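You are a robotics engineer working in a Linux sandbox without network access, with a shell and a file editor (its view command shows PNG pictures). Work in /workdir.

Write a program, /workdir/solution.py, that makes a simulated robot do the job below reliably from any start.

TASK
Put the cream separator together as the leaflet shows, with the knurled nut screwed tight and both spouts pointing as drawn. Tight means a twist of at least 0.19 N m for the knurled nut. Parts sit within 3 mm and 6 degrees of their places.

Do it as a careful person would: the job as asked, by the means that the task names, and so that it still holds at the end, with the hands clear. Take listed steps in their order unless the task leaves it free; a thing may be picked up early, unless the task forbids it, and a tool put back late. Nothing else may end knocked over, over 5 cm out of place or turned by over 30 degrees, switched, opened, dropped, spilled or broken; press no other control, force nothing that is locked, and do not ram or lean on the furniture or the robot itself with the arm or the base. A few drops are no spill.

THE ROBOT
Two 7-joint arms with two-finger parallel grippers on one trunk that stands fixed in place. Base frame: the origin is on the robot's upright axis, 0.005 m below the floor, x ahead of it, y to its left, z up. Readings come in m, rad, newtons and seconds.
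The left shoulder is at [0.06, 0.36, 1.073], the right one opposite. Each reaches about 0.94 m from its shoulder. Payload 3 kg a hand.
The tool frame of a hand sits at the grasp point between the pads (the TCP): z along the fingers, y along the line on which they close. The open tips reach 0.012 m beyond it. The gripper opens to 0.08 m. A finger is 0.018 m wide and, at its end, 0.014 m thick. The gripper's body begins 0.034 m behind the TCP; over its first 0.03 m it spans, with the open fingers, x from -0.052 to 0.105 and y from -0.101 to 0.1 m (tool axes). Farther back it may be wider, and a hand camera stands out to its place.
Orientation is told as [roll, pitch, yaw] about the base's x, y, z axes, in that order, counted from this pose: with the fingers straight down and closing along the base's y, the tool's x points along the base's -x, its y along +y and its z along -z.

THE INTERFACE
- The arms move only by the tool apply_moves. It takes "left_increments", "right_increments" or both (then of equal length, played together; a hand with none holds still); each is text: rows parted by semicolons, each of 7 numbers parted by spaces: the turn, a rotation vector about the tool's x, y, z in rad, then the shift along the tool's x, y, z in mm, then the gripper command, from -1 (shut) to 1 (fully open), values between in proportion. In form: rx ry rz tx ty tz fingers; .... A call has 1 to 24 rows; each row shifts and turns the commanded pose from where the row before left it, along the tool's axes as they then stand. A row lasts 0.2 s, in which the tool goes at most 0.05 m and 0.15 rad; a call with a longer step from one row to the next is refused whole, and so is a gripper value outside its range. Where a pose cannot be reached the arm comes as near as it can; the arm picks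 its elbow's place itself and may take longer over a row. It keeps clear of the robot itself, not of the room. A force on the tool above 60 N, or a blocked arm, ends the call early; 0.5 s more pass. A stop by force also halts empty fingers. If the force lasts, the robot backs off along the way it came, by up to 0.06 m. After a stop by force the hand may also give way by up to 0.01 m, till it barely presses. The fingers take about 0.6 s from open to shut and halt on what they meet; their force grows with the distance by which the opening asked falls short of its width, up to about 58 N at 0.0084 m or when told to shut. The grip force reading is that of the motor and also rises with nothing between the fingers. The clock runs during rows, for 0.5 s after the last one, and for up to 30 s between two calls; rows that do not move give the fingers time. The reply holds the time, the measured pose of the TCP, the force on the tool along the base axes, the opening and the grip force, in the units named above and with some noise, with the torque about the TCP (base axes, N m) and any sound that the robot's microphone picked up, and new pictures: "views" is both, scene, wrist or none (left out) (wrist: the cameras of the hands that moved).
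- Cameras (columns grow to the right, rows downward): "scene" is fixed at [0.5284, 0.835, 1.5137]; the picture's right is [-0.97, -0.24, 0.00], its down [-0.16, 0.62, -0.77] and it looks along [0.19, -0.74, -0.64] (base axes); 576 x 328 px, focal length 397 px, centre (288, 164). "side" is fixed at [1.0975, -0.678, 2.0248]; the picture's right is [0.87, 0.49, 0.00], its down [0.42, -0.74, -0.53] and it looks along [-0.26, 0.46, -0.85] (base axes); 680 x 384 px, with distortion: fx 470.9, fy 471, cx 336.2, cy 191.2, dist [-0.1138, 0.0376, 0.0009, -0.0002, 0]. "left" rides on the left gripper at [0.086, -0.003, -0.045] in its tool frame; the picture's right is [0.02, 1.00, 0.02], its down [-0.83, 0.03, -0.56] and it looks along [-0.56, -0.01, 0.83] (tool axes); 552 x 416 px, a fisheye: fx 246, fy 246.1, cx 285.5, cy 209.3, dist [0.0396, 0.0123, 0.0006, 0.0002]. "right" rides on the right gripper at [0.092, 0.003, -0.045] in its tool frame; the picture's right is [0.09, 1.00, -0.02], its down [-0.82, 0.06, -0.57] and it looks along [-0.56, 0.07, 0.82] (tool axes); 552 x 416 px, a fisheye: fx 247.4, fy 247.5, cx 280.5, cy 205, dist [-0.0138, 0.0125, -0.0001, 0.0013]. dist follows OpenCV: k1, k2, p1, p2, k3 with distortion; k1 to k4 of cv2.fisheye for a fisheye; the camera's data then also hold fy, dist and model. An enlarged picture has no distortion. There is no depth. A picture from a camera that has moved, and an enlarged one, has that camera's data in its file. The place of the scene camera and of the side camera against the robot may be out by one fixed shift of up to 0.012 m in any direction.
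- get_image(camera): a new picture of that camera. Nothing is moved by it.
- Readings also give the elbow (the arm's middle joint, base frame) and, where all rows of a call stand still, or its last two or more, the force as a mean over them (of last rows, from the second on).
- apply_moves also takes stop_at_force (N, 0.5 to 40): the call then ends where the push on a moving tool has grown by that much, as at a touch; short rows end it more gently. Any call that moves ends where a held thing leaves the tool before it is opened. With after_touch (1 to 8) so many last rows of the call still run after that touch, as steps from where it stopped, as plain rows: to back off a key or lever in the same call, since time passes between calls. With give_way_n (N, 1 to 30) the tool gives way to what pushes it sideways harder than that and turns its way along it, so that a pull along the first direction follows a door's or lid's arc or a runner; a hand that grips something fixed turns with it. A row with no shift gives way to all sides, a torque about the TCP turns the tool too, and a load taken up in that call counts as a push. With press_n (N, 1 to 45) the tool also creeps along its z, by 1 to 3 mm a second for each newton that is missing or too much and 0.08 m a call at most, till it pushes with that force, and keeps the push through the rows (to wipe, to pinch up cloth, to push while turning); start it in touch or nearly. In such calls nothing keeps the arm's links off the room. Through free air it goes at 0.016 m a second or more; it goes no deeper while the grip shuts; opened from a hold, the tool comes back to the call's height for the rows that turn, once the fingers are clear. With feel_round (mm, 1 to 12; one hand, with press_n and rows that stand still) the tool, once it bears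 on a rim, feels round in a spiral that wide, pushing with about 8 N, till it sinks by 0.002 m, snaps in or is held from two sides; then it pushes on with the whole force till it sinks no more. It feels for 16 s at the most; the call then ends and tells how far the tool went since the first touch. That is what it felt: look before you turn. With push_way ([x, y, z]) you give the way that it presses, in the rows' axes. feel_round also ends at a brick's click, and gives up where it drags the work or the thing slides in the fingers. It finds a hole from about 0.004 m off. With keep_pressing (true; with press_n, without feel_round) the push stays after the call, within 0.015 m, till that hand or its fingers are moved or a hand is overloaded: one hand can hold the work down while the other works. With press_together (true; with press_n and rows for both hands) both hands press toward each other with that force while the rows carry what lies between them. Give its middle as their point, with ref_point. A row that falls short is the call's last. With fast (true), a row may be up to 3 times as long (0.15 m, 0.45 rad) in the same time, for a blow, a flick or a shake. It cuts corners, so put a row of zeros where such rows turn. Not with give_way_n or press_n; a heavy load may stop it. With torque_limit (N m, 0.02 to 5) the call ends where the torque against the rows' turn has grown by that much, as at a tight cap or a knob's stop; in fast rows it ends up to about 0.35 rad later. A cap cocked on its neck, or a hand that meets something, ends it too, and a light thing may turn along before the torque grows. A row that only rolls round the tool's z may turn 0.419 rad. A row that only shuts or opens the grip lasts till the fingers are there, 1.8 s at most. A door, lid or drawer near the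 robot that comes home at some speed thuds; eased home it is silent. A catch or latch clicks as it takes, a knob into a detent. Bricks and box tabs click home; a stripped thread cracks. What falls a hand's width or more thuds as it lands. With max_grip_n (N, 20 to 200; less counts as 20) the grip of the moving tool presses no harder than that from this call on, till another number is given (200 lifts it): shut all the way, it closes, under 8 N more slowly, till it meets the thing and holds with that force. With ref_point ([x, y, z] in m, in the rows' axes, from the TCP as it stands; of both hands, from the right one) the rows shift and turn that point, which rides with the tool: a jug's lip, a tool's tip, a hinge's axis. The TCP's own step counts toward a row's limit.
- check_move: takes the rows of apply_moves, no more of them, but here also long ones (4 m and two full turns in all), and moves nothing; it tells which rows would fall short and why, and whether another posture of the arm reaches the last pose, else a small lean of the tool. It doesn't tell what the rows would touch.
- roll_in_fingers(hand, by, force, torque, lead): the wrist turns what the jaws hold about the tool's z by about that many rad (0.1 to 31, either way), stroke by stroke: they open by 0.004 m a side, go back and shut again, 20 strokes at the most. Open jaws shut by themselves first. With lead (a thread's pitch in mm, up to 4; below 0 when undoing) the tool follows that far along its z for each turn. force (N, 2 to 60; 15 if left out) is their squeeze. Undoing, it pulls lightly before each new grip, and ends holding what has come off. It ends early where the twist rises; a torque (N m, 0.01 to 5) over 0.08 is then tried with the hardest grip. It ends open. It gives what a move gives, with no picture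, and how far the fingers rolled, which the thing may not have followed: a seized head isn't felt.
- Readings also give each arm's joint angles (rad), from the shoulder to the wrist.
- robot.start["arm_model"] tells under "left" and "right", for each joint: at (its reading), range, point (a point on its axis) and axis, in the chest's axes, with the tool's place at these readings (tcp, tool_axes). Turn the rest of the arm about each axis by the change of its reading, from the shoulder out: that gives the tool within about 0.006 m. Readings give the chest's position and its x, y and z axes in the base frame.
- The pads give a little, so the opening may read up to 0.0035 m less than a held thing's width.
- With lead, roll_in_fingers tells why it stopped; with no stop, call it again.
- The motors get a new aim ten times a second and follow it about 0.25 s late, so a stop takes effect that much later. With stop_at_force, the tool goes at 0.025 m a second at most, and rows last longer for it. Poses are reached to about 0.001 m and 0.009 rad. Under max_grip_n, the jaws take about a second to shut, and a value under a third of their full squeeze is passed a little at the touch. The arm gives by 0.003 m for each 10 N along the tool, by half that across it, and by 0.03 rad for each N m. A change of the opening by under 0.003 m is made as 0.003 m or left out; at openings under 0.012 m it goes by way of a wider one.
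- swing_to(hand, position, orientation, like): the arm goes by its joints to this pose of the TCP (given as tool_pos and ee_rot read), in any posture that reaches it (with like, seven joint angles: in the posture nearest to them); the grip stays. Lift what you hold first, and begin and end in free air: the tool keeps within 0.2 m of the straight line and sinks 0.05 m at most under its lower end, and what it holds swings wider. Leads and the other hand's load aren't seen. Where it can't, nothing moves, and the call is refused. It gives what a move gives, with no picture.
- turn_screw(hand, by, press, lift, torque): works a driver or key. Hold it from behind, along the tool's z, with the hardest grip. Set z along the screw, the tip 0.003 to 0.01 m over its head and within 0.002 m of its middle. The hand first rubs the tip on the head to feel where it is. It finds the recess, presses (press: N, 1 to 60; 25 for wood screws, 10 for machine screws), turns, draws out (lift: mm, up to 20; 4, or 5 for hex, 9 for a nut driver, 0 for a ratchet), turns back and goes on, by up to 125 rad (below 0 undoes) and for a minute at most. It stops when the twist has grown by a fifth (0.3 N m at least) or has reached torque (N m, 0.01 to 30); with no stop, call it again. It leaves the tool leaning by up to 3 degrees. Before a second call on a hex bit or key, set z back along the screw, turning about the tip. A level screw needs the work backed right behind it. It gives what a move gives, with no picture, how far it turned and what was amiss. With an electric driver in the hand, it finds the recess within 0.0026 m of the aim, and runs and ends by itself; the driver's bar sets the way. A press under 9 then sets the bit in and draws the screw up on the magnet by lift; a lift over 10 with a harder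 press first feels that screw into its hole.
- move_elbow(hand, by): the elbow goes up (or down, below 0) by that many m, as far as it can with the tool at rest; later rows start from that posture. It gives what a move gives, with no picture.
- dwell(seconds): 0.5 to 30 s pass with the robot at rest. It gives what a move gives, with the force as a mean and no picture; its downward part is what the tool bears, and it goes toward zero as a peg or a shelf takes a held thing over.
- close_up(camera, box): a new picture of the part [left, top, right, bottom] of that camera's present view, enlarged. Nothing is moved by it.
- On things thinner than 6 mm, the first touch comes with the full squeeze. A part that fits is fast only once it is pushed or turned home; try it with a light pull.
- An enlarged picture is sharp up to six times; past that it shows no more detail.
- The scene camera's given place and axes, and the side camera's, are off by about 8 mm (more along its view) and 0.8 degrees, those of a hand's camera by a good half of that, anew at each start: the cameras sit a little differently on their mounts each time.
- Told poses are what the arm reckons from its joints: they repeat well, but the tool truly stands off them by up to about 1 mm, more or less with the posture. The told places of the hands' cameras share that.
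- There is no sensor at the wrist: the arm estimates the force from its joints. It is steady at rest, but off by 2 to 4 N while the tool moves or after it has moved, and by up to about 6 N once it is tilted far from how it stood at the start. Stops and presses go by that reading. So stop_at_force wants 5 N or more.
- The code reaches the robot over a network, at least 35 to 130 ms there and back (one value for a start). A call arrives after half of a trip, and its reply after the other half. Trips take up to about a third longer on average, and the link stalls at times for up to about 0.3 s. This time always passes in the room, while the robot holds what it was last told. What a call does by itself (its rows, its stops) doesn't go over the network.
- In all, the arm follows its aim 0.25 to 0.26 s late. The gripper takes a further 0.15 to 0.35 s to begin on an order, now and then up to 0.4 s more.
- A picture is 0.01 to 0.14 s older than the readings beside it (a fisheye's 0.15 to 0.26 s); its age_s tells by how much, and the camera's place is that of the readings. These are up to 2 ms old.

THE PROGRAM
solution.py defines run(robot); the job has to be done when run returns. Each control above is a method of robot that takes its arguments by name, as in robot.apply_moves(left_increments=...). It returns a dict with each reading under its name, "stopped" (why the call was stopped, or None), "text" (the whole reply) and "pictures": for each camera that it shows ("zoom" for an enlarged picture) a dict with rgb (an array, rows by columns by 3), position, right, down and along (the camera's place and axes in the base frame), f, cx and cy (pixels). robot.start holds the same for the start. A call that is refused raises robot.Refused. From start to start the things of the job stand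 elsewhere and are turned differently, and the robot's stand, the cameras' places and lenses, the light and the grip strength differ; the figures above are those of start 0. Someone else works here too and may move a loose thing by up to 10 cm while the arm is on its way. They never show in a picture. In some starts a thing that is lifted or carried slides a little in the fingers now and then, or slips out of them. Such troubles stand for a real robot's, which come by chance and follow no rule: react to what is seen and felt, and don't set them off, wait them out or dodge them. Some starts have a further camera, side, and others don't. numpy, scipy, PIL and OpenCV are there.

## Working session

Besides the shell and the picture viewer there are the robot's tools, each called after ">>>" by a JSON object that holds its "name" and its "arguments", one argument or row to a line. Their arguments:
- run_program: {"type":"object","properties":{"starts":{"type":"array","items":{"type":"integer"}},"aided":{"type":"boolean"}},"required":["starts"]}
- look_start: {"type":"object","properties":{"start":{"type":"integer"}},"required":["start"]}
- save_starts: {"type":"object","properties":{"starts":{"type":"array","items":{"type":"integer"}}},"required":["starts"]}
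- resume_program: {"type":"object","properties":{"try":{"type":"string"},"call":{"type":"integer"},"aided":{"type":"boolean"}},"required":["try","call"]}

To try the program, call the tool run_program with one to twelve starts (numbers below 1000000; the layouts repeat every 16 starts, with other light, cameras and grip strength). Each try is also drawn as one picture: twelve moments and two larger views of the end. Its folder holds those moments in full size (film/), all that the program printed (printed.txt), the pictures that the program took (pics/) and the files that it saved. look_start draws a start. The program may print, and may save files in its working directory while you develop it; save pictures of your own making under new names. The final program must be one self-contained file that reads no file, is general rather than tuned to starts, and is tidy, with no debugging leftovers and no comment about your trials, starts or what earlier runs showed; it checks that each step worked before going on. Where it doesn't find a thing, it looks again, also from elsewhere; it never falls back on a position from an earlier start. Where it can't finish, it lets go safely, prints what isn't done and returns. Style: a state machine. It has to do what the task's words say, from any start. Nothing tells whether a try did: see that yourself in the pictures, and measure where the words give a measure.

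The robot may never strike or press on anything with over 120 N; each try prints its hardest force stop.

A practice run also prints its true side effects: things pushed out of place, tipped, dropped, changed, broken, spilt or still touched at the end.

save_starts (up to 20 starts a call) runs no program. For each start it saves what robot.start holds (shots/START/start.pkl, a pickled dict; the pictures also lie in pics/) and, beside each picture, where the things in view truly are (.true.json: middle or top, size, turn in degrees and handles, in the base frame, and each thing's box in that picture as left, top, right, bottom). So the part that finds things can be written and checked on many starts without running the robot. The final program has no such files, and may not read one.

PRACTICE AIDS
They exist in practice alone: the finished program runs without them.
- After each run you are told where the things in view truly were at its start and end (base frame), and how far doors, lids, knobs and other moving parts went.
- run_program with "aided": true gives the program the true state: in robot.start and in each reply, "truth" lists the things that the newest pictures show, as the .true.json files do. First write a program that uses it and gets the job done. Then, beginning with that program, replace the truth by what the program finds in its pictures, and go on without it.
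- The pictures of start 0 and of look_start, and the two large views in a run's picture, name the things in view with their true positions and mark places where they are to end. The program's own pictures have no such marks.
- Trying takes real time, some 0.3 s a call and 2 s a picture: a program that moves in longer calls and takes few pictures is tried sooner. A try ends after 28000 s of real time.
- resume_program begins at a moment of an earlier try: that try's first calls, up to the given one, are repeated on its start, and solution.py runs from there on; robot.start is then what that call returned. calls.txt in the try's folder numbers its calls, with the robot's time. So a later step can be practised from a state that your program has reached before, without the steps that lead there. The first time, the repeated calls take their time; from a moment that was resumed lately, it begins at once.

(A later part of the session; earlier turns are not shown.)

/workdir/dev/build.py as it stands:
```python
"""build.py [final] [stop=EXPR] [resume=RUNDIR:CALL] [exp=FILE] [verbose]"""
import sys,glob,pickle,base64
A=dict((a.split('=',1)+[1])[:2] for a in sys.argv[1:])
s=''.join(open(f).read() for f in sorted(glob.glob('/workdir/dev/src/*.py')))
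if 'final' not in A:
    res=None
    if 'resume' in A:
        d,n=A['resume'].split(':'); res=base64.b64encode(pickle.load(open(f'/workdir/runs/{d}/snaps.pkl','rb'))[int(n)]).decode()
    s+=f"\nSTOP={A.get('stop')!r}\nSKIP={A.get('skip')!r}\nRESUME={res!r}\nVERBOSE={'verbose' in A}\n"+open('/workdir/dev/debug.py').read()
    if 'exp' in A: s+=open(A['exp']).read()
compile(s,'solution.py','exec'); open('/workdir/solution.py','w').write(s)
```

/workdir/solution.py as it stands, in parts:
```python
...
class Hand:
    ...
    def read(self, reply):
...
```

```bash
cd /workdir/dev && grep -v "first 0.[1-9]\|^     tap" ../runs/102_start111/log.txt | head -18 | sed "s/'push_way': \[[^]]*\]//" | cut -c1-200; grep -c leant ../runs/102_start111/log.txt
```

```text
plan right (array([ 0.9,  0.2, -0. ]), np.float64(-1.3089969389957476)) [ 25.9 -75.7   0. ]
      #413  {'stop_at_force': 6.0} [ 771.6 -117.6  774.1] F [-0.7, -1.8, 3.0] Tz -0.11 o 0.0 30.1 
      #414  {'press_n': 10, } [761.  -89.  766.9] F [-1.2, -2.6, -1.4] Tz -0.12 o 0.0 30.1 
      #415  {'stop_at_force': 25} [761.6 -89.6 797. ] F [-1.5, -1.4, -0.4] Tz -0.23 o 0.0 30.1 
@415 t875 r15/98MB look_for tap plug right
    locate#431 193 first 0.00 tap plug [ 730.1 -133.2  757.4] h122.6 t93.8 m0.53 TRUE-seen [-0.6  1.5  0.3] yaw -57.0 tilt 94 z [0.742, 0.768]
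@431 t930 r137/246MB choose tap plug right
@431 t930 r137/246MB draw_near tap plug right
      #434  {'stop_at_force': 6.0} [ 771.6 -103.1  774. ] F [-0.1, -0.7, -0.8] Tz -0.08 o 0.0 28.3 stopped in row 5 (right hand): touch
      #435  {'press_n': 10, } [ 794.  -135.9  766.3] F [-0.1, -1.4, -0.1] Tz -0.01 o 0.0 28.7 
      #436  {'stop_at_force': 25} [ 793.7 -136.3  797. ] F [-1.0, -0.7, 0.1] Tz -0.11 o 0.0 28.3 
@436 t972 r166/246MB look_for tap plug right
    locate#448 193 first 0.00 tap plug [ 736.4 -135.9  757.9] h-59.7 t93.9 m0.55 TRUE-seen [ 0.2  1.6 -0. ] yaw -60.0 tilt 94 z [0.742, 0.768]
@448 t1023 r290/257MB choose tap plug right
@448 t1023 r290/257MB draw_near tap plug right
      #452  {'stop_at_force': 6.0} [ 779.2 -107.2  774.1] F [0.2, -0.4, 0.9] Tz -0.02 o 0.0 28.9 
      #453  {'press_n': 10, } [ 792.9 -145.   768.4] F [0.3, 0.7, 1.1] Tz -0.02 o 0.0 28.8 
      #454  {'stop_at_force': 25} [ 792.7 -144.9  798.8] F [0.2, 0.0, -0.5] Tz -0.14 o 0.0 29.1 
0
```

```bash
cd /workdir/dev && python3 build.py final && cp -r src src_v16 && cd .. && md5sum solution.py && awk 'length>118' solution.py | wc -l; python3 - <<'EOF'
import ast,re,collections
s=open('/workdir/solution.py').read(); t=ast.parse(s)
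words=collections.Counter(re.findall(r'[A-Za-z_]\w*',s))
names={n.name for n in ast.walk(t) if isinstance(n,(ast.FunctionDef,ast.ClassDef))}|{n.id for n in ast.walk(t) if isinstance(n,ast.Name) and isinstance(n.ctx,ast.Store)}|{a.asname or a.name for n in ast.walk(t) if isinstance(n,(ast.Import,ast.ImportFrom)) for a in n.names}
print('unused:',[n for n in names if words[n]<2])
EOF
grep -n "print(" solution.py
```

```text
22b47b6127bdb627e8b64bf41fd2296f  solution.py
0
unused: []
1270:            print(f"{state.__name__}: {trouble}")
2191:            print(f"Not done: the {shape.name} wasn't seen to sit as drawn.")
```

>>> {"name": "run_program", "arguments": {
  "starts": [113,114,115,116,117]
}}

```text
start 113: the program ran to its end; ended at 921 s after 468 calls; force stops 0; side effects: none; picture: runs/103_start113/film.png
truly, at the start (base frame, m): bowl bottom middle [0.602, 0.013, 0.787], turned -122.0 degrees; rubber ring middle [0.695, -0.195, 0.77]; cone disc middle [0.608, -0.133, 0.777], turned 74.0 degrees; cone disc middle [0.622, -0.211, 0.777], turned -114.0 degrees; cone disc middle [0.636, -0.288, 0.777], turned -59.0 degrees; cone disc middle [0.65, -0.366, 0.777], turned 59.0 degrees; top disc middle [0.682, -0.12, 0.783], turned -108.0 degrees; bowl hood middle [0.892, -0.082, 0.775], turned -118.0 degrees; milk spout middle [0.838, 0.407, 0.776], turned -124.0 degrees; cream spout middle [0.884, -0.233, 0.767], turned 90.0 degrees; float chamber middle [0.851, 0.121, 0.772], turned -118.0 degrees; float middle [0.613, 0.094, 0.764], turned -50.0 degrees; milk tank middle [0.653, 0.322, 0.789], turned -128.0 degrees; tap plug middle [0.724, -0.352, 0.802], turned 161.0 degrees; knurled nut middle [0.691, -0.289, 0.765],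 turned 69.0 degrees; drying board middle [0.666, -0.243, 0.768], turned -80.0 degrees
truly, at the end (base frame, m): bowl bottom middle [0.745, 0.018, 0.863], turned -161.0 degrees; cone disc middle [0.745, 0.018, 0.848], turned -121.0 degrees; cone disc middle [0.745, 0.018, 0.852], turned -61.0 degrees; cone disc middle [0.744, 0.018, 0.858], turned 51.0 degrees; bowl hood middle [0.745, 0.017, 0.862], turned -155.0 degrees; milk spout middle [0.729, 0.05, 0.845], turned 118.0 degrees; cream spout middle [0.727, -0.013, 0.885], turned -121.0 degrees; float chamber middle [0.744, 0.018, 0.922], turned -134.0 degrees; milk tank middle [0.744, 0.017, 0.98], turned -145.0 degrees; tap plug middle [0.744, 0.018, 0.987], turned -93.0 degrees
approach: the bowl hood is no longer where it was

start 114: the program ran to its end; ended at 1168 s after 551 calls; force stops 0; side effects: none; picture: runs/103_start114/film.png
truly, at the start (base frame, m): bowl bottom middle [0.832, -0.001, 0.786], turned -68.0 degrees; rubber ring middle [0.701, -0.127, 0.768]; cone disc middle [0.603, -0.076, 0.775], turned -106.0 degrees; cone disc middle [0.628, -0.152, 0.775], turned -73.0 degrees; cone disc middle [0.652, -0.229, 0.775], turned 9.0 degrees; cone disc middle [0.677, -0.305, 0.775], turned 77.0 degrees; top disc middle [0.677, -0.052, 0.782], turned 56.0 degrees; bowl hood middle [0.575, 0.141, 0.773], turned -101.0 degrees; milk spout middle [0.726, 0.514, 0.774], turned -84.0 degrees; cream spout middle [0.896, -0.234, 0.765], turned 132.0 degrees; float chamber middle [0.799, 0.225, 0.771], turned -120.0 degrees; float middle [0.663, 0.212, 0.762], turned -92.0 degrees; milk tank middle [0.573, 0.399, 0.788], turned -77.0 degrees; tap plug middle [0.746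, -0.259, 0.801], turned 52.0 degrees; knurled nut middle [0.719, -0.214, 0.763], turned -35.0 degrees; drying board middle [0.677, -0.179, 0.766], turned -72.0 degrees
truly, at the end (base frame, m): bowl bottom middle [0.712, 0.1, 0.863], turned -91.0 degrees; rubber ring middle [0.714, 0.1, 0.834]; cone disc middle [0.713, 0.1, 0.843], turned -93.0 degrees; cone disc middle [0.713, 0.1, 0.848], turned -63.0 degrees; cone disc middle [0.712, 0.1, 0.853], turned 41.0 degrees; cone disc middle [0.712, 0.099, 0.858], turned 101.0 degrees; top disc middle [0.712, 0.099, 0.869], turned 41.0 degrees; bowl hood middle [0.712, 0.1, 0.862], turned -111.0 degrees; milk spout middle [0.69, 0.128, 0.845], turned 129.0 degrees; cream spout middle [0.699, 0.066, 0.885], turned -111.0 degrees; float chamber middle [0.712, 0.099, 0.923], turned -125.0 degrees; float middle [0.711, 0.1, 0.928], turned -138.0 degrees; milk tank middle [0.711, 0.099, 0.983], turned -98.0 degrees; tap plug middle [0.712, 0.099, 0.99], turned -81.0 degrees; knurled nut middle [0.712, 0.1, 0.897], turned 109.0 degrees
approach: the bowl bottom is no longer where it was
carry: the left arm didn't get there (stopped in row 3 (left hand): the held thing left the tool; the commanded pose is now the measured one)
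carry: the right arm didn't get there (stopped in row 8 (right hand): the held thing left the tool; the commanded pose is now the measured one)

start 115: the program ran to its end; ended at 893 s after 440 calls; force stops 0; side effects: none; picture: runs/103_start115/film.png
truly, at the start (base frame, m): bowl bottom middle [0.808, -0.12, 0.783], turned -103.0 degrees; rubber ring middle [0.656, -0.25, 0.768]; cone disc middle [0.596, -0.171, 0.773], turned 55.0 degrees; cone disc middle [0.587, -0.242, 0.773], turned -154.0 degrees; cone disc middle [0.577, -0.313, 0.773], turned -177.0 degrees; cone disc middle [0.567, -0.384, 0.773], turned 41.0 degrees; top disc middle [0.664, -0.18, 0.78], turned -150.0 degrees; bowl hood middle [0.677, 0.063, 0.771], turned -52.0 degrees; milk spout middle [0.624, 0.254, 0.772], turned -74.0 degrees; cream spout middle [0.818, -0.274, 0.765], turned 73.0 degrees; float chamber middle [0.804, 0.166, 0.77], turned -70.0 degrees; float middle [0.583, 0.091, 0.762], turned -98.0 degrees; milk tank middle [0.821, 0.362, 0.785], turned -99.0 degrees; tap plug middle [0.649, -0.378, 0.796], turned -48.0 degrees; knurled nut middle [0.666, -0.307, 0.763], turned -131.0 degrees; drying board middle [0.616, -0.282, 0.765], turned -98.0 degrees
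truly, at the end (base frame, m): bowl bottom middle [0.725, -0.048, 0.852], turned -98.0 degrees; rubber ring middle [0.725, -0.048, 0.826]; cone disc middle [0.725, -0.048, 0.834], turned 55.0 degrees; cone disc middle [0.725, -0.048, 0.838], turned -155.0 degrees; cone disc middle [0.725, -0.048, 0.842], turned 175.0 degrees; cone disc middle [0.725, -0.048, 0.846], turned 55.0 degrees; top disc middle [0.725, -0.048, 0.857], turned -155.0 degrees; bowl hood middle [0.724, -0.048, 0.852], turned -57.0 degrees; milk spout middle [0.71, -0.019, 0.835], turned 117.0 degrees; cream spout middle [0.707, -0.076, 0.872], turned -122.0 degrees; float chamber middle [0.725, -0.048, 0.905], turned -91.0 degrees; float middle [0.724, -0.049, 0.91], turned -101.0 degrees; milk tank middle [0.724, -0.049, 0.958], turned -131.0 degrees; tap plug middle [0.725, -0.048, 0.964], turned -92.0 degrees; knurled nut middle [0.725, -0.048, 0.882], turned 25.0 degrees
approach: the float chamber is no longer where it was

start 116: the program ran to its end; ended at 947 s after 474 calls; force stops 0; side effects: none; picture: runs/103_start116/film.png
truly, at the start (base frame, m): bowl bottom middle [0.802, -0.149, 0.766], turned -74.0 degrees; rubber ring middle [0.659, -0.235, 0.751]; cone disc middle [0.592, -0.162, 0.756], turned -86.0 degrees; cone disc middle [0.59, -0.233, 0.756], turned 134.0 degrees; cone disc middle [0.589, -0.305, 0.756], turned 61.0 degrees; cone disc middle [0.587, -0.376, 0.756], turned 67.0 degrees; top disc middle [0.661, -0.164, 0.763], turned -118.0 degrees; bowl hood middle [0.596, -0.041, 0.754], turned -68.0 degrees; milk spout middle [0.864, -0.318, 0.755], turned -55.0 degrees; cream spout middle [0.645, 0.304, 0.748], turned 57.0 degrees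; float chamber middle [0.786, 0.108, 0.753], turned -65.0 degrees; float middle [0.67, 0.102, 0.745], turned -91.0 degrees; milk tank middle [0.783, 0.289, 0.768], turned -94.0 degrees; tap plug middle [0.659, -0.359, 0.779], turned 159.0 degrees; knurled nut middle [0.647, -0.301, 0.746], turned -72.0 degrees; drying board middle [0.624, -0.27, 0.748], turned -91.0 degrees
truly, at the end (base frame, m): bowl bottom middle [0.724, -0.035, 0.834], turned -103.0 degrees; rubber ring middle [0.724, -0.036, 0.809]; cone disc middle [0.724, -0.035, 0.817], turned -94.0 degrees; cone disc middle [0.724, -0.035, 0.821], turned 116.0 degrees; cone disc middle [0.724, -0.035, 0.825], turned 56.0 degrees; cone disc middle [0.724, -0.035, 0.829], turned 56.0 degrees; top disc middle [0.724, -0.035, 0.839], turned -124.0 degrees; bowl hood middle [0.725, -0.035, 0.834], turned -79.0 degrees; milk spout middle [0.712, -0.005, 0.818], turned 114.0 degrees; cream spout middle [0.707, -0.062, 0.854], turned -123.0 degrees; float chamber middle [0.723, -0.035, 0.888], turned -79.0 degrees; float middle [0.723, -0.036, 0.893], turned 73.0 degrees; milk tank middle [0.723, -0.036, 0.941], turned -112.0 degrees; tap plug middle [0.723, -0.035, 0.947], turned -94.0 degrees; knurled nut middle [0.724, -0.035, 0.864], turned 159.0 degrees
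approach: the knurled nut is no longer where it was

start 117: the program ran to its end; ended at 1821 s after 796 calls; force stops 0; side effects: none; picture: runs/103_start117/film.png
truly, at the start (base frame, m): bowl bottom middle [0.751, -0.285, 0.783], turned -137.0 degrees; rubber ring middle [0.551, -0.433, 0.768]; cone disc middle [0.496, -0.358, 0.774], turned -102.0 degrees; cone disc middle [0.489, -0.427, 0.774], turned -109.0 degrees; cone disc middle [0.482, -0.496, 0.774], turned -102.0 degrees; cone disc middle [0.475, -0.565, 0.774], turned 77.0 degrees; top disc middle [0.562, -0.364, 0.78], turned -168.0 degrees; bowl hood middle [0.592, -0.056, 0.772], turned -100.0 degrees; milk spout middle [0.66, 0.17, 0.773], turned -125.0 degrees; cream spout middle [0.781, -0.479, 0.766], turned 54.0 degrees; float chamber middle [0.844, 0.001, 0.77], turned -124.0 degrees; float middle [0.695, -0.008, 0.763], turned -90.0 degrees; milk tank middle [0.843, 0.18, 0.785], turned -91.0 degrees; tap plug middle [0.568, -0.562, 0.796], turned 147.0 degrees; knurled nut middle [0.54, -0.514, 0.764], turned -92.0 degrees; drying board middle [0.519, -0.465, 0.766], turned -96.0 degrees
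truly, at the end (base frame, m): bowl bottom middle [0.68, -0.191, 0.85], turned -111.0 degrees; rubber ring middle [0.681, -0.191, 0.825]; cone disc middle [0.68, -0.191, 0.833], turned -8.0 degrees; cone disc middle [0.68, -0.191, 0.837], turned -8.0 degrees; cone disc middle [0.68, -0.191, 0.845], turned 22.0 degrees; cone disc middle [0.68, -0.191, 0.841], turned -158.0 degrees; top disc middle [0.68, -0.191, 0.855], turned -98.0 degrees; milk spout middle [0.671, -0.161, 0.834], turned 105.0 degrees; cream spout middle [0.658, -0.214, 0.869], turned -134.0 degrees; float chamber middle [0.679, -0.192, 0.901], turned -135.0 degrees; float middle [0.679, -0.191, 0.906], turned -100.0 degrees; milk tank middle [0.678, -0.192, 0.953], turned -122.0 degrees; tap plug middle [0.679, -0.192, 0.959], turned -105.0 degrees; knurled nut middle [0.68, -0.191, 0.879], turned -8.0 degrees; drying board middle [0.519, -0.464, 0.766], turned -96.0 degrees
look_for: the cone disc wasn't found
look_for: the cone disc wasn't found
look_for: the cone disc wasn't found
carry: the right arm didn't get there (stopped in row 6 (right hand): the held thing left the tool; the commanded pose is now the measured one)
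```

View /workdir/runs/103_start113/film.png

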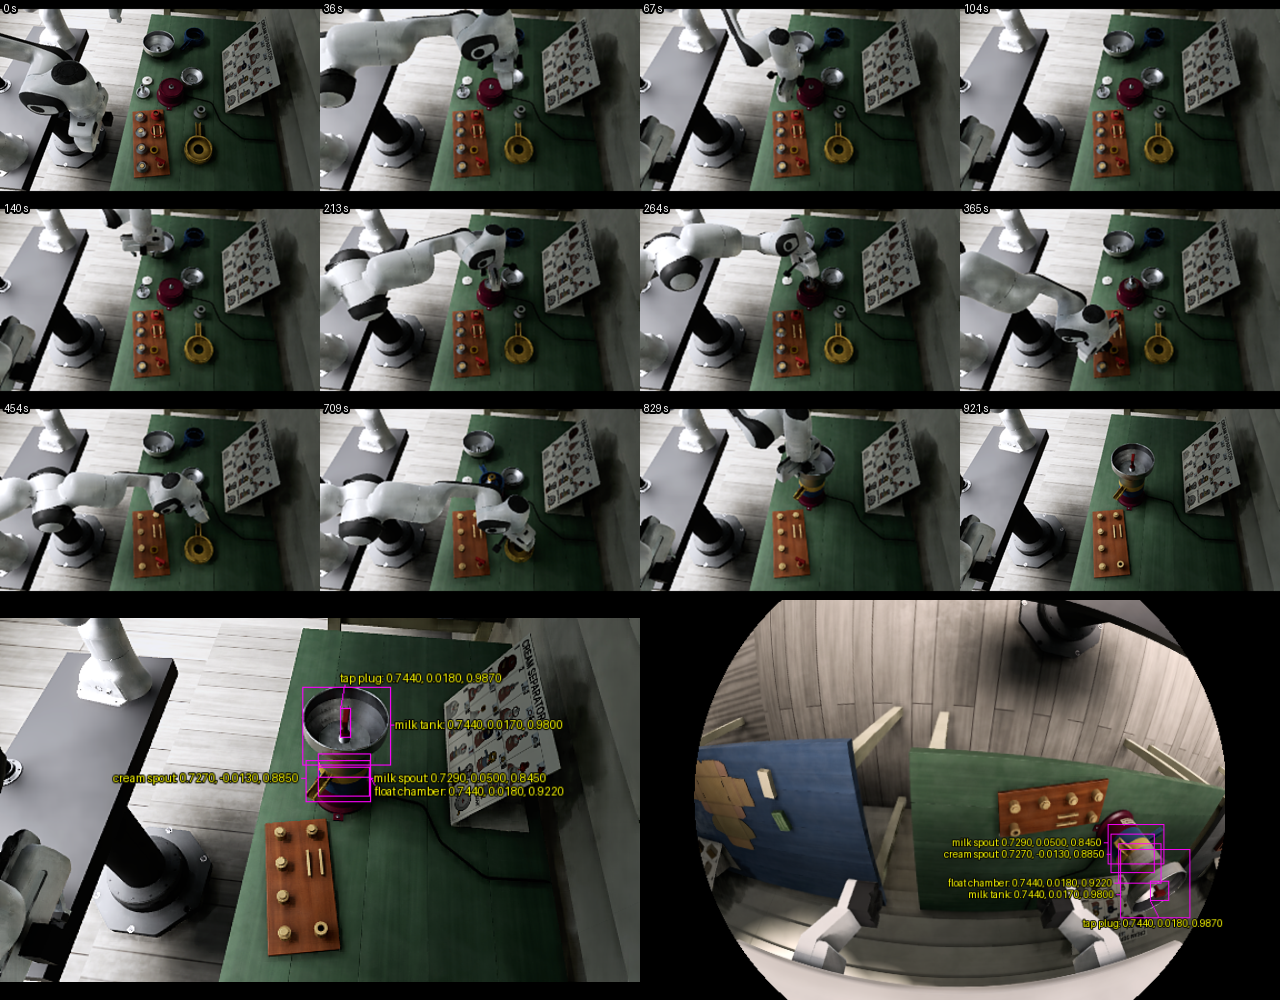

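View /workdir/runs/103_start117/film.png

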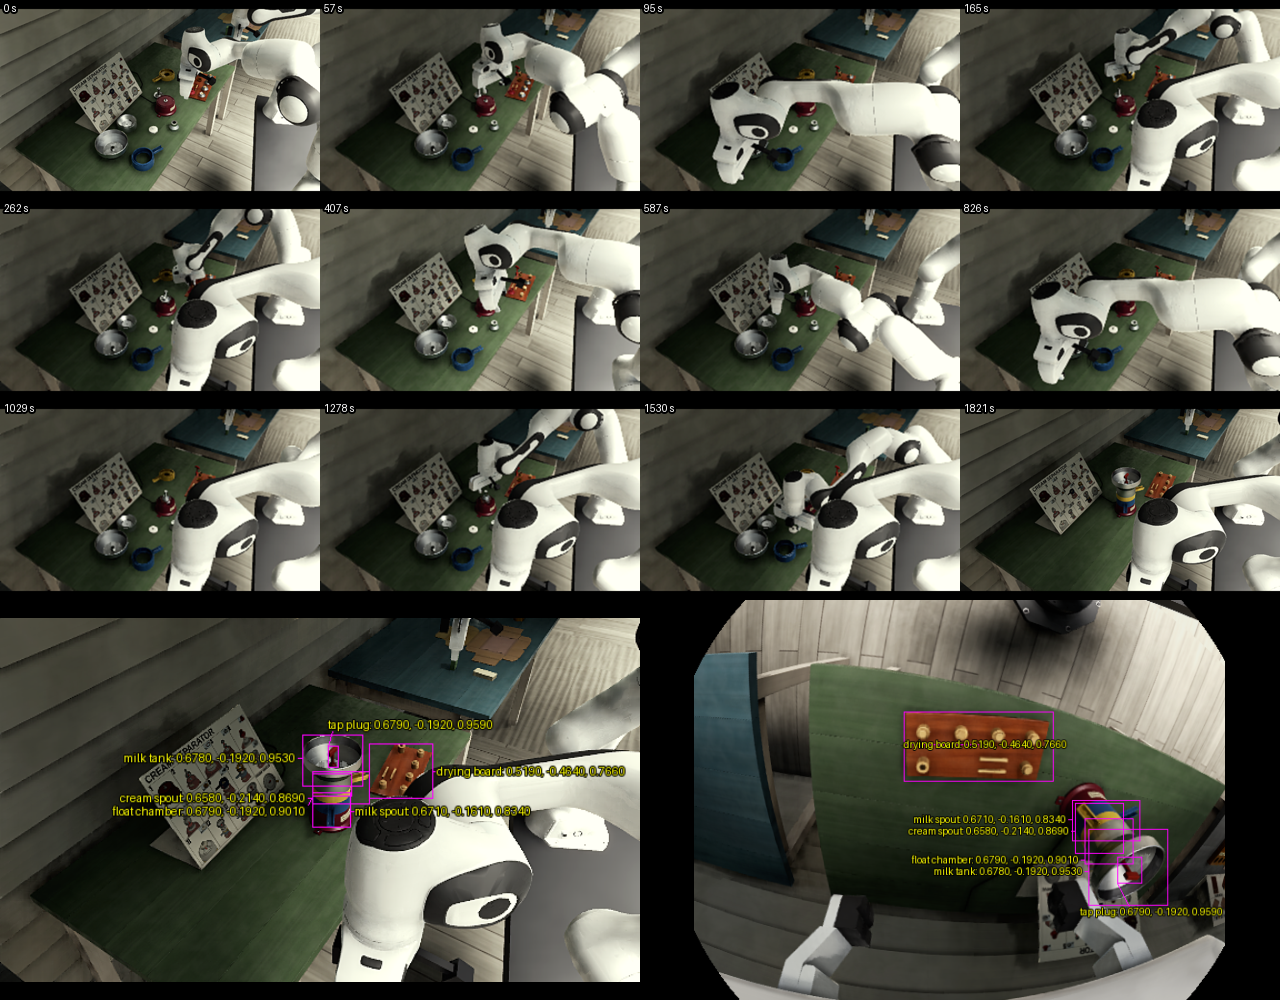

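```bash
cd /workdir && sed -n '/    def screw/,/    def inspect/p' solution.py; grep -n roll_in runs/103_start113/calls.txt; ls runs/103_start113/pics | grep png | tail -45 | tr '\n' ' '
```

```text
    def screw(self):
        """Takes the nut from straight above and turns it till the twist tells that it is tight."""
        height = (THREAD_START + NUT.hold.z) * self.size + TIP
        places = {hand: place_of(hand.base.pose) + UP * height for hand in self.hands}
        places[self.hand] = place_of(self.goal) + UP * height
        tools = {hand: tool_pose(place, hand.bearing(place) + hand.twist_range.mean())
                 for hand, place in places.items()}
        self.use(min(self.hands, key=lambda hand: hand.strain(tools[hand]) + (hand is not self.hand)))
        hand, tool = self.hand, tools[self.hand]
        hand.jaw = NUT.hold.width * self.size + 0.012
        self.travel(shift(z=0.035) @ tool)
        hand.feel_to(tool, pace=0.005)
        hand.settle(tool)
        for _ in range(3):
            hand.read(self.robot.roll_in_fingers(hand=hand.side, by=18, force=25,
                                                 torque=NUT_TORQUE, lead=NUT_PITCH))
            self.tight = "torque asked" in (hand.reply["stopped"] or "")
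            if self.tight:
                break
        hand.aim = hand.pose
        hand.rise(0.04)
        if not self.tight:
            raise Setback("the knurled nut didn't come tight")
        return self.check

    # ----- Checking and putting right -----

    def inspect(self, seated, lowest=0.0):
313:313 637.3 s roll_in_fingers
291_zoom.png 293_zoom.png 295_zoom.png 300_zoom.png 302_zoom.png 304_zoom.png 308_zoom.png 310_zoom.png 316_zoom.png 317_zoom.png 325_zoom.png 327_zoom.png 329_zoom.png 331_zoom.png 338_zoom.png 339_zoom.png 360_zoom.png 364_zoom.png 366_zoom.png 373_left.png 382_zoom.png 385_zoom.png 387_zoom.png 395_right.png 401_zoom.png 408_zoom.png 410_zoom.png 417_left.png 427_zoom.png 429_zoom.png 431_zoom.png 439_zoom.png 440_zoom.png 448_zoom.png 450_zoom.png 452_zoom.png 458_left.png 466_zoom.png 469_zoom.png 471_zoom.png 479_zoom.png 480_zoom.png 510_zoom.png 514_zoom.png 517_zoom.png 
```

>>> {"name": "run_program", "arguments": {
  "starts": [118,119,120,121,122]
}}

```text
start 118: the program ran to its end; ended at 930 s after 468 calls; force stops 0; side effects: none; picture: runs/104_start118/film.png
truly, at the start (base frame, m): bowl bottom middle [0.847, -0.061, 0.783], turned -55.0 degrees; rubber ring middle [0.696, -0.184, 0.768]; cone disc middle [0.616, -0.129, 0.774], turned 1.0 degrees; cone disc middle [0.63, -0.197, 0.774], turned 7.0 degrees; cone disc middle [0.644, -0.265, 0.774], turned -62.0 degrees; cone disc middle [0.658, -0.333, 0.774], turned -27.0 degrees; top disc middle [0.682, -0.116, 0.78], turned -93.0 degrees; bowl hood middle [0.608, -0.019, 0.772], turned -109.0 degrees; milk spout middle [0.617, 0.287, 0.773], turned -104.0 degrees; cream spout middle [0.918, -0.231, 0.765], turned 73.0 degrees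; float chamber middle [0.795, 0.184, 0.77], turned -70.0 degrees; float middle [0.6, 0.068, 0.763], turned -88.0 degrees; milk tank middle [0.778, 0.333, 0.785], turned -99.0 degrees; tap plug middle [0.723, -0.32, 0.796], turned -174.0 degrees; knurled nut middle [0.716, -0.255, 0.764], turned -43.0 degrees; drying board middle [0.67, -0.225, 0.766], turned -78.0 degrees
truly, at the end (base frame, m): bowl bottom middle [0.745, -0.003, 0.85], turned -95.0 degrees; rubber ring middle [0.744, -0.003, 0.825]; cone disc middle [0.745, -0.004, 0.832], turned -7.0 degrees; cone disc middle [0.745, -0.004, 0.836], turned -7.0 degrees; cone disc middle [0.745, -0.004, 0.84], turned -67.0 degrees; cone disc middle [0.745, -0.004, 0.844], turned -7.0 degrees; top disc middle [0.745, -0.004, 0.854], turned -97.0 degrees; bowl hood middle [0.745, -0.004, 0.85], turned -122.0 degrees; milk spout middle [0.728, 0.024, 0.834], turned 123.0 degrees; cream spout middle [0.731, -0.031, 0.869], turned -118.0 degrees; float chamber middle [0.746, -0.003, 0.901], turned -83.0 degrees; float middle [0.746, -0.004, 0.906], turned -92.0 degrees; milk tank middle [0.745, -0.003, 0.953], turned -127.0 degrees; tap plug middle [0.746, -0.003, 0.959], turned -88.0 degrees; knurled nut middle [0.745, -0.003, 0.879], turned 25.0 degrees

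start 119: the program ran to its end; ended at 1029 s after 511 calls; force stops 0; side effects: none; picture: runs/104_start119/film.png
truly, at the start (base frame, m): bowl bottom middle [0.856, -0.279, 0.773], turned -91.0 degrees; rubber ring middle [0.641, -0.308, 0.757]; cone disc middle [0.606, -0.215, 0.763], turned 157.0 degrees; cone disc middle [0.576, -0.282, 0.763], turned -141.0 degrees; cone disc middle [0.546, -0.35, 0.763], turned -33.0 degrees; cone disc middle [0.516, -0.417, 0.763], turned -132.0 degrees; top disc middle [0.671, -0.244, 0.77], turned -66.0 degrees; bowl hood middle [0.606, -0.052, 0.762], turned -117.0 degrees; milk spout middle [0.783, -0.438, 0.762], turned 112.0 degrees; cream spout middle [0.873, 0.263, 0.755], turned 84.0 degrees; float chamber middle [0.865, 0.061, 0.76], turned -121.0 degrees; float middle [0.669, -0.008, 0.752], turned -122.0 degrees; milk tank middle [0.699, 0.189, 0.775], turned -105.0 degrees; tap plug middle [0.57, -0.43, 0.787], turned -61.0 degrees; knurled nut middle [0.621, -0.386, 0.753], turned 113.0 degrees; drying board middle [0.593, -0.331, 0.755], turned -114.0 degrees
truly, at the end (base frame, m): bowl bottom middle [0.734, -0.12, 0.844], turned -52.0 degrees; rubber ring middle [0.733, -0.119, 0.818]; cone disc middle [0.734, -0.12, 0.826], turned 151.0 degrees; cone disc middle [0.734, -0.12, 0.83], turned -119.0 degrees; cone disc middle [0.734, -0.12, 0.834], turned 1.0 degrees; cone disc middle [0.734, -0.12, 0.839], turned -119.0 degrees; top disc middle [0.735, -0.12, 0.849], turned -59.0 degrees; bowl hood middle [0.735, -0.12, 0.844], turned -142.0 degrees; milk spout middle [0.725, -0.087, 0.827], turned 107.0 degrees; cream spout middle [0.712, -0.144, 0.865], turned -133.0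 degrees; float chamber middle [0.734, -0.121, 0.899], turned -156.0 degrees; float middle [0.734, -0.121, 0.904], turned 83.0 degrees; milk tank middle [0.734, -0.121, 0.954], turned -118.0 degrees; tap plug middle [0.735, -0.12, 0.961], turned -104.0 degrees; knurled nut middle [0.734, -0.12, 0.875], turned -61.0 degrees
lower: the cone disc didn't go down onto its seat
lower: the left arm was stopped on its way

start 120: the program ran to its end; ended at 918 s after 456 calls; force stops 0; side effects: none; picture: runs/104_start120/film.png
truly, at the start (base frame, m): bowl bottom middle [0.854, -0.154, 0.78], turned -122.0 degrees; rubber ring middle [0.672, -0.262, 0.762]; cone disc middle [0.594, -0.181, 0.769], turned 142.0 degrees; cone disc middle [0.594, -0.262, 0.769], turned 126.0 degrees; cone disc middle [0.594, -0.343, 0.769], turned 20.0 degrees; cone disc middle [0.594, -0.424, 0.769], turned -177.0 degrees; top disc middle [0.672, -0.181, 0.776], turned -101.0 degrees; bowl hood middle [0.598, 0.092, 0.767], turned -71.0 degrees; milk spout middle [0.62, 0.316, 0.768], turned -88.0 degrees; cream spout middle [0.89, -0.295, 0.759], turned 79.0 degrees; float chamber middle [0.87, 0.159, 0.764], turned -102.0 degrees; float middle [0.719, 0.136, 0.756], turned -98.0 degrees; milk tank middle [0.847, 0.415, 0.782], turned -69.0 degrees; tap plug middle [0.675, -0.396, 0.795], turned 34.0 degrees; knurled nut middle [0.649, -0.326, 0.757], turned 171.0 degrees; drying board middle [0.633, -0.302, 0.76], turned -90.0 degrees
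truly, at the end (base frame, m): bowl bottom middle [0.725, -0.002, 0.857], turned -101.0 degrees; rubber ring middle [0.724, -0.004, 0.828]; cone disc middle [0.725, -0.003, 0.837], turned 139.0 degrees; cone disc middle [0.725, -0.003, 0.842], turned 109.0 degrees; cone disc middle [0.725, -0.003, 0.847], turned 19.0 degrees; cone disc middle [0.725, -0.002, 0.852], turned -176.0 degrees; top disc middle [0.725, -0.002, 0.864], turned -116.0 degrees; bowl hood middle [0.725, -0.002, 0.857], turned -116.0 degrees; milk spout middle [0.707, 0.03, 0.839], turned 118.0 degrees; cream spout middle [0.704, -0.033, 0.88], turned -123.0 degrees; float chamber middle [0.724, -0.002, 0.918], turned -118.0 degrees; float middle [0.724, -0.003, 0.923], turned -115.0 degrees; milk tank middle [0.724, -0.002, 0.978], turned -103.0 degrees; tap plug middle [0.725, -0.002, 0.985], turned 88.0 degrees; knurled nut middle [0.725, -0.002, 0.891], turned -101.0 degrees
carry: the right arm didn't get there (stopped in row 9 (right hand): the held thing left the tool; the commanded pose is now the measured one)

start 121: the program ran to its end; ended at 911 s after 450 calls; force stops 0; side effects: none; picture: runs/104_start121/film.png
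truly, at the start (base frame, m): bowl bottom middle [0.849, -0.037, 0.774], turned -94.0 degrees; rubber ring middle [0.688, -0.113, 0.758]; cone disc middle [0.613, -0.049, 0.764], turned -71.0 degrees; cone disc middle [0.62, -0.123, 0.764], turned 57.0 degrees; cone disc middle [0.626, -0.196, 0.764], turned 58.0 degrees; cone disc middle [0.633, -0.27, 0.764], turned 153.0 degrees; top disc middle [0.684, -0.043, 0.77], turned -72.0 degrees; bowl hood middle [0.621, 0.169, 0.762], turned -90.0 degrees; milk spout middle [0.834, -0.167, 0.763], turned 152.0 degrees; cream spout middle [0.578, 0.435, 0.755], turned -94.0 degrees; float chamber middle [0.839, 0.166, 0.76], turned -107.0 degrees; float middle [0.643, 0.307, 0.752], turned -88.0 degrees; milk tank middle [0.765, 0.454, 0.776], turned -83.0 degrees; tap plug middle [0.701, -0.283, 0.788], turned 149.0 degrees; knurled nut middle [0.703, -0.174, 0.753], turned 42.0 degrees; drying board middle [0.658, -0.156, 0.756], turned -85.0 degrees
truly, at the end (base frame, m): bowl bottom middle [0.715, 0.096, 0.845], turned -89.0 degrees; rubber ring middle [0.715, 0.095, 0.818]; cone disc middle [0.715, 0.096, 0.826], turned -81.0 degrees; cone disc middle [0.715, 0.096, 0.831], turned 69.0 degrees; cone disc middle [0.715, 0.096, 0.835], turned 69.0 degrees; cone disc middle [0.715, 0.096, 0.839], turned 159.0 degrees; top disc middle [0.715, 0.096, 0.85], turned -81.0 degrees; bowl hood middle [0.716, 0.096, 0.845], turned -99.0 degrees; milk spout middle [0.694, 0.123, 0.828], turned 126.0 degrees; cream spout middle [0.702, 0.065, 0.865], turned -113.0 degrees; float chamber middle [0.715, 0.095, 0.9], turned -109.0 degrees; float middle [0.716, 0.091, 0.905], turned -99.0 degrees; milk tank middle [0.715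, 0.095, 0.955], turned -101.0 degrees; tap plug middle [0.716, 0.095, 0.961], turned 100.0 degrees; knurled nut middle [0.715, 0.096, 0.875], turned 168.0 degrees

start 122: the program ran to its end; ended at 914 s after 447 calls; force stops 0; side effects: none; picture: runs/104_start122/film.png
truly, at the start (base frame, m): bowl bottom middle [0.915, -0.177, 0.773], turned -136.0 degrees; rubber ring middle [0.702, -0.376, 0.756]; cone disc middle [0.618, -0.307, 0.763], turned -9.0 degrees; cone disc middle [0.626, -0.386, 0.763], turned 75.0 degrees; cone disc middle [0.634, -0.465, 0.763], turned 6.0 degrees; cone disc middle [0.642, -0.545, 0.763], turned 176.0 degrees; top disc middle [0.694, -0.299, 0.77], turned -160.0 degrees; bowl hood middle [0.636, -0.084, 0.761], turned -53.0 degrees; milk spout middle [0.834, -0.348, 0.762], turned -62.0 degrees; cream spout middle [0.665, 0.21, 0.753], turned 50.0 degrees; float chamber middle [0.857, 0.061, 0.758], turned -98.0 degrees; float middle [0.648, 0.007, 0.75], turned -95.0 degrees; milk tank middle [0.839, 0.226, 0.776], turned -80.0 degrees; tap plug middle [0.71, -0.559, 0.788], turned -43.0 degrees; knurled nut middle [0.692, -0.468, 0.751], turned -115.0 degrees; drying board middle [0.668, -0.422, 0.754], turned -84.0 degrees
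truly, at the end (base frame, m): bowl bottom middle [0.755, -0.124, 0.85], turned -159.0 degrees; rubber ring middle [0.755, -0.123, 0.821]; cone disc middle [0.755, -0.124, 0.83], turned -4.0 degrees; cone disc middle [0.755, -0.124, 0.835], turned 86.0 degrees; cone disc middle [0.755, -0.124, 0.84], turned 26.0 degrees; cone disc middle [0.755, -0.124, 0.844], turned -154.0 degrees; top disc middle [0.755, -0.124, 0.856], turned -154.0 degrees; bowl hood middle [0.756, -0.124, 0.849], turned -84.0 degrees; milk spout middle [0.738, -0.091, 0.832], turned 119.0 degrees; cream spout middle [0.737, -0.155, 0.872], turned -120.0 degrees; float chamber middle [0.756, -0.124, 0.91], turned -112.0 degrees; float middle [0.757, -0.125, 0.915], turned -115.0 degrees; milk tank middle [0.755, -0.125, 0.969], turned -108.0 degrees; tap plug middle [0.755, -0.124, 0.976], turned -89.0 degrees; knurled nut middle [0.755, -0.124, 0.883], turned 22.0 degrees
lower: the bowl hood didn't go down onto its seat
```

```bash
cd /workdir/dev && cp ../solution.py final_v16.py && sed -n '/    def line_up/,/    def screw/p' src/50_job.py; grep -n '"float chamber"' -A24 src/20_shapes.py; cat xfloat2.py; python3 build.py
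```

```text
    def line_up(self):
        """Measures how the part sits in the fingers, and where the part is that it goes onto."""
        hand, by_wall = self.hand, self.grip.hold.radius > 0
        view = self.see_in_hand()
        onto = self.built_part(self.step.onto)
        others = [self.part] + [body for body in self.built if body is not onto]
        if not by_wall:
            view = hand.look(onto.middle, min(0.8 * onto.extent + 0.012, 0.075))
        seen = refine([view], search(view, [onto], 0.002, others), ON_ITS_LEVEL, others)
        if seen.match > (0.5 if by_wall else DOUBTFUL) and apart(seen.pose, self.goal) < 0.004:
            self.goal[:2, 3] += self.step.follow * (seen.pose[:2, 3] - self.goal[:2, 3])
        if tilt_of(self.part.pose) > 0.35 or hand.strain(self.tool_at(self.step.seat)) == np.inf:
            return self.set_down
        return self.lower

    def lowest_foot(self):
        """How far down the held part goes before the gripper's body meets the bowl's tube."""
        points = apply(inverse(self.grip.held), self.hand.hull(self.hand.opening))
        over_tube = points[np.hypot(points[:, 0], points[:, 1]) < 0.017, 2]
        return TUBE_TOP + (0.003 - over_tube.min(initial=0.06)) / self.size

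    def lower(self):
        """Feels the part down onto its seat."""
        shape, hand, step = self.part.shape, self.hand, self.step
        end = {DISC: max(self.lowest_foot(), step.seat + 7), NUT: THREAD_START,
               PLUG: PLUG_ENTERED}.get(shape, step.seat)
        hand.settle(self.tool_at(step.clear + 3), place_of(self.grip.held))
        for force in (6, 12, 12):
            depth = self.foot_height() - end + 2.5 * (shape not in (DISC, PLUG))
            hand.feel_to(shift(z=-depth * self.size) @ hand.aim, force)
            if not self.holding:
                break
            if self.foot_height() < end + (6 if shape in (TOP_DISC, FLOAT) and force > 6 else 2.5):
                return self.press_home if shape is PLUG else self.let_go
            if shape is BOWL:
                return self.find_flats
            if force > 6 and shape is not FLOAT:
                hand.feel_round()
        raise Setback(f"the {shape.name} didn't go down onto its seat")

    def find_flats(self):
        """The spindle is a hexagon: turns the bowl bit by bit till it slides on."""
        hand = self.hand
        way = -1 if hand.twist(hand.aim) > hand.twist_range.mean() else 1
        for _ in range(7):
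            hand.feel_to(self.tool_at(self.step.seat), 14, 0.002)
            if self.foot_height() < SPINDLE_FLATS - 3:
                return self.let_go
            if not self.holding:
                break
            hand.move(self.tool_at(self.step.clear))
            self.goal = self.goal @ turn(z=way * np.pi / 18)
            hand.settle(self.tool_at(self.step.clear), place_of(self.grip.held))
        raise Setback("the bowl bottom didn't go onto the spindle")

    def turn_plug(self):
        """Turns the plug where it sits: pulled at, it would lift the tank with it."""
        plug = self.hand.aim @ self.grip.held
        by = wrapped(self.heading + self.drawn[PLUG] - heading_of(plug), PLUG.period)
        self.hand.move(nudged(self.hand.aim, np.r_[np.zeros(5), by], place_of(plug)))
        return self.press_home

    def press_home(self):
        """Pushes the plug in, then centres the stack by it, as each joint under it has some play."""
        hand = self.hand
        hand.move(shift(z=-0.022) @ hand.aim, pace=0.012)   # briskly past the socket's edge, where it chatters
        hand.push_down(PLUG_PUSH, (self.foot_height() - self.step.seat + 7) * self.size)
        if self.foot_height() > PLUG_ENTERED:
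            raise Setback("the tap plug didn't go into its socket")
        self.goal[:2, 3] = hand.base.pose[:2, 3]
        hand.coax(place_of(self.grip.held), place_of(self.goal))
        return self.let_go

    def lay_ring(self):
        """The hand can't follow the ring into the bowl, so it lets go just over the bowl's rim."""
        hand, end = self.hand, self.tool_at(RING_RELEASE)
        outward = unit(end[:3, 2] * (-1, -1, 0))
        hand.settle(shift(*0.002 * outward) @ self.tool_at(self.step.clear), (0, 0, TIP), MM, outward)
        if not (hand.feel_to(end) or hand.feel_to(end, pace=0.002)):
            raise Setback("the hand met something on its way down with the rubber ring")
        hand.settle(end, (0, 0, TIP), side=outward)
        self.release(RING.hold.width * self.size + 0.002)
        hand.move(hand.aim @ shift(z=-0.065), pace=0.02)
        return self.check

    def let_go(self):
        hold = self.grip.hold
        self.release(hold.width * self.size + (0.004 if hold.radius else 0.012))
        self.hand.rise(0.05)
        return self.screw if self.part.shape is NUT else self.check

    def screw(self):
184:        Shape("float chamber", "grey",
185-              [(54.8, 0), (57.5, 0), *chamber_lip, (49.4, 38), (30.9, 24), (30.9, 13), (3.8, 13),
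186-               (3.8, 9.3), (54.8, 9.7)],
187-              [*chamber_rim, circle(49.4, 38), circle(30.9, 24), circle(3.8, 13)],
188-              (40, 31), [Hold(41, 4.8, 51.4), skirt], rim=chamber_lip[-1]),
189-        Shape("float", "grey",
190-              [(0, 0), (26, 0), (26, 10.5), (24.5, 12), (7, 16), (7, 29), (6, 30), (0, 30)],
191-              [circle(25.85, 11.3), circle(6.95, 29.3), circle(25.9, 2.4), circle(6.9, 16)],
192-              (17, 13.5), [Hold(17.5, 14), upturned(9, 52)], lean=0.45),
193-        Shape("milk tank", "grey",
194-              [(54.8, 0), (57.5, 0), (57.5, 12), (85, 48), (85, 78), (82, 78), (81.6, 49.2),
195-               (53.5, 12.3), (12, 12.3), (12, 29.5), (7.8, 29.5), (6.4, 26), (6.4, 8), (54.8, 8)],
196-              [circle(83.5, 77.2, 2), circle(81.4, 49.2), circle(53.5, 12.3), circle(12, 29.5),
197-               circle(7.8, 29.5), circle(85, 48)],
198-              (68, 30), [Hold(56, 3.5, 83.5), skirt], rim=(82, 78)),
199-        Shape("tap plug", "red",
200-              [(0, 0), (4.5, 0), (5.8, 2), (5.8, 26), (9.4, 26), (9.4, 30), (4.8, 31), (4.8, 68),
201-               (0, 68)],
202-              [*rounded_box(*handle, 3), line((0, 0, 32), (0, 0, 65), 4.8), circle(9.4, 30),
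203-               circle(9.4, 26.2), line((0, 0, 4), (0, 0, 24), 5.8), circle(5.85, 2.2)],
204-              (3, 82), [Hold(64, 12), lying(42, 9.6), lying(11, 11.6)], [handle], np.pi, 0.375),
205-    ]
206-
207-
208-BASE, BOWL, RING, DISC, TOP_DISC, HOOD, NUT, MILK, CREAM, CHAMBER, FLOAT, TANK, PLUG = make_shapes()

def tr(hand):
    T = {t['name']: t for t in hand.robot.r.get_image(camera='scene').get('truth') or []}
    return ' '.join(['%s %d|' % (np.array(T[n]['centre']) * 1e3 - (756, -123, 900), T[n]['yaw']) for n in ('float', 'float chamber', 'milk tank', 'tap plug') if n in T])
def experiment(job, spy):
    hand = job.hand; top = hand.aim
    for pace in (0.004,) * 6 + (0.001,) * 5 + (0.012,) * 6:
        hand.move(shift(z=-0.011) @ top, pace=pace); a = (hand.pose[2, 3] * 1e3, hand.force[2])
        hand.move(top, pace=0.012)
        log(pace, a, tr(hand))
```

>>> {"name": "run_program", "arguments": {
  "starts": [121,117],
  "aided": true
}}

```text
start 121: the program ran to its end; ended at 908 s after 444 calls; force stops 0; side effects: none; picture: runs/105_start121/film.png
truly, at the start (base frame, m): bowl bottom middle [0.849, -0.037, 0.774], turned -94.0 degrees; rubber ring middle [0.688, -0.113, 0.758]; cone disc middle [0.613, -0.049, 0.764], turned -71.0 degrees; cone disc middle [0.62, -0.123, 0.764], turned 57.0 degrees; cone disc middle [0.626, -0.196, 0.764], turned 58.0 degrees; cone disc middle [0.633, -0.27, 0.764], turned 153.0 degrees; top disc middle [0.684, -0.043, 0.77], turned -72.0 degrees; bowl hood middle [0.621, 0.169, 0.762], turned -90.0 degrees; milk spout middle [0.834, -0.167, 0.763], turned 152.0 degrees; cream spout middle [0.578, 0.435, 0.755], turned -94.0 degrees; float chamber middle [0.839, 0.166, 0.76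], turned -107.0 degrees; float middle [0.643, 0.307, 0.752], turned -88.0 degrees; milk tank middle [0.765, 0.454, 0.776], turned -83.0 degrees; tap plug middle [0.701, -0.283, 0.788], turned 149.0 degrees; knurled nut middle [0.703, -0.174, 0.753], turned 42.0 degrees; drying board middle [0.658, -0.156, 0.756], turned -85.0 degrees
truly, at the end (base frame, m): bowl bottom middle [0.715, 0.096, 0.845], turned -90.0 degrees; rubber ring middle [0.715, 0.096, 0.818]; cone disc middle [0.715, 0.096, 0.826], turned -81.0 degrees; cone disc middle [0.715, 0.096, 0.831], turned 99.0 degrees; cone disc middle [0.715, 0.096, 0.835], turned 69.0 degrees; cone disc middle [0.715, 0.096, 0.839], turned 159.0 degrees; top disc middle [0.715, 0.096, 0.85], turned -81.0 degrees; bowl hood middle [0.716, 0.095, 0.845], turned -95.0 degrees; milk spout middle [0.695, 0.121, 0.828], turned 128.0 degrees; cream spout middle [0.703, 0.063, 0.865], turned -112.0 degrees; float chamber middle [0.715, 0.095, 0.9], turned -113.0 degrees; float middle [0.715, 0.095, 0.905], turned -114.0 degrees; milk tank middle [0.714, 0.095, 0.955], turned -105.0 degrees; tap plug middle [0.714, 0.096, 0.961], turned 97.0 degrees; knurled nut middle [0.715, 0.096, 0.875], turned 165.0 degrees
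done 15, real 2047 s

start 117: the program ran to its end; ended at 3116 s after 1308 calls; force stops 0; side effects: none; picture: runs/105_start117/film.png
truly, at the start (base frame, m): bowl bottom middle [0.751, -0.285, 0.783], turned -137.0 degrees; rubber ring middle [0.551, -0.433, 0.768]; cone disc middle [0.496, -0.358, 0.774], turned -102.0 degrees; cone disc middle [0.489, -0.427, 0.774], turned -109.0 degrees; cone disc middle [0.482, -0.496, 0.774], turned -102.0 degrees; cone disc middle [0.475, -0.565, 0.774], turned 77.0 degrees; top disc middle [0.562, -0.364, 0.78], turned -168.0 degrees; bowl hood middle [0.592, -0.056, 0.772], turned -100.0 degrees; milk spout middle [0.66, 0.17, 0.773], turned -125.0 degrees; cream spout middle [0.781, -0.479, 0.766], turned 54.0 degrees; float chamber middle [0.844, 0.001, 0.77], turned -124.0 degrees; float middle [0.695, -0.008, 0.763], turned -90.0 degrees; milk tank middle [0.843, 0.18, 0.785], turned -91.0 degrees; tap plug middle [0.568, -0.562, 0.796], turned 147.0 degrees; knurled nut middle [0.54, -0.514, 0.764], turned -92.0 degrees; drying board middle [0.519, -0.465, 0.766], turned -96.0 degrees
truly, at the end (base frame, m): bowl bottom middle [0.68, -0.191, 0.85], turned -54.0 degrees; rubber ring middle [0.679, -0.192, 0.825]; cone disc middle [0.68, -0.191, 0.833], turned 33.0 degrees; cone disc middle [0.68, -0.191, 0.837], turned 33.0 degrees; cone disc middle [0.68, -0.191, 0.845], turned 33.0 degrees; cone disc middle [0.68, -0.191, 0.841], turned -117.0 degrees; top disc middle [0.68, -0.191, 0.855], turned -57.0 degrees; milk spout middle [0.671, -0.162, 0.834], turned 106.0 degrees; cream spout middle [0.658, -0.215, 0.869], turned -134.0 degrees; float chamber middle [0.679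, -0.192, 0.901], turned -131.0 degrees; float middle [0.679, -0.192, 0.906], turned -98.0 degrees; milk tank middle [0.679, -0.193, 0.953], turned -120.0 degrees; tap plug middle [0.679, -0.192, 0.959], turned 75.0 degrees; knurled nut middle [0.68, -0.191, 0.879], turned 44.0 degrees; drying board middle [0.52, -0.465, 0.766], turned -95.0 degrees
look_for: the cone disc wasn't found
look_for: the cone disc wasn't found
look_for: the cone disc wasn't found
look_for: the cone disc wasn't found
look_for: the cone disc wasn't found
look_for: the cone disc wasn't found
look_for: the cone disc wasn't found
take: the hand met something on its way to the cone disc
take: the hand met something on its way to the cone disc
take: the hand met something on its way to the cone disc
approach: the tap plug is no longer where it was
done 15, real 3825 s
```

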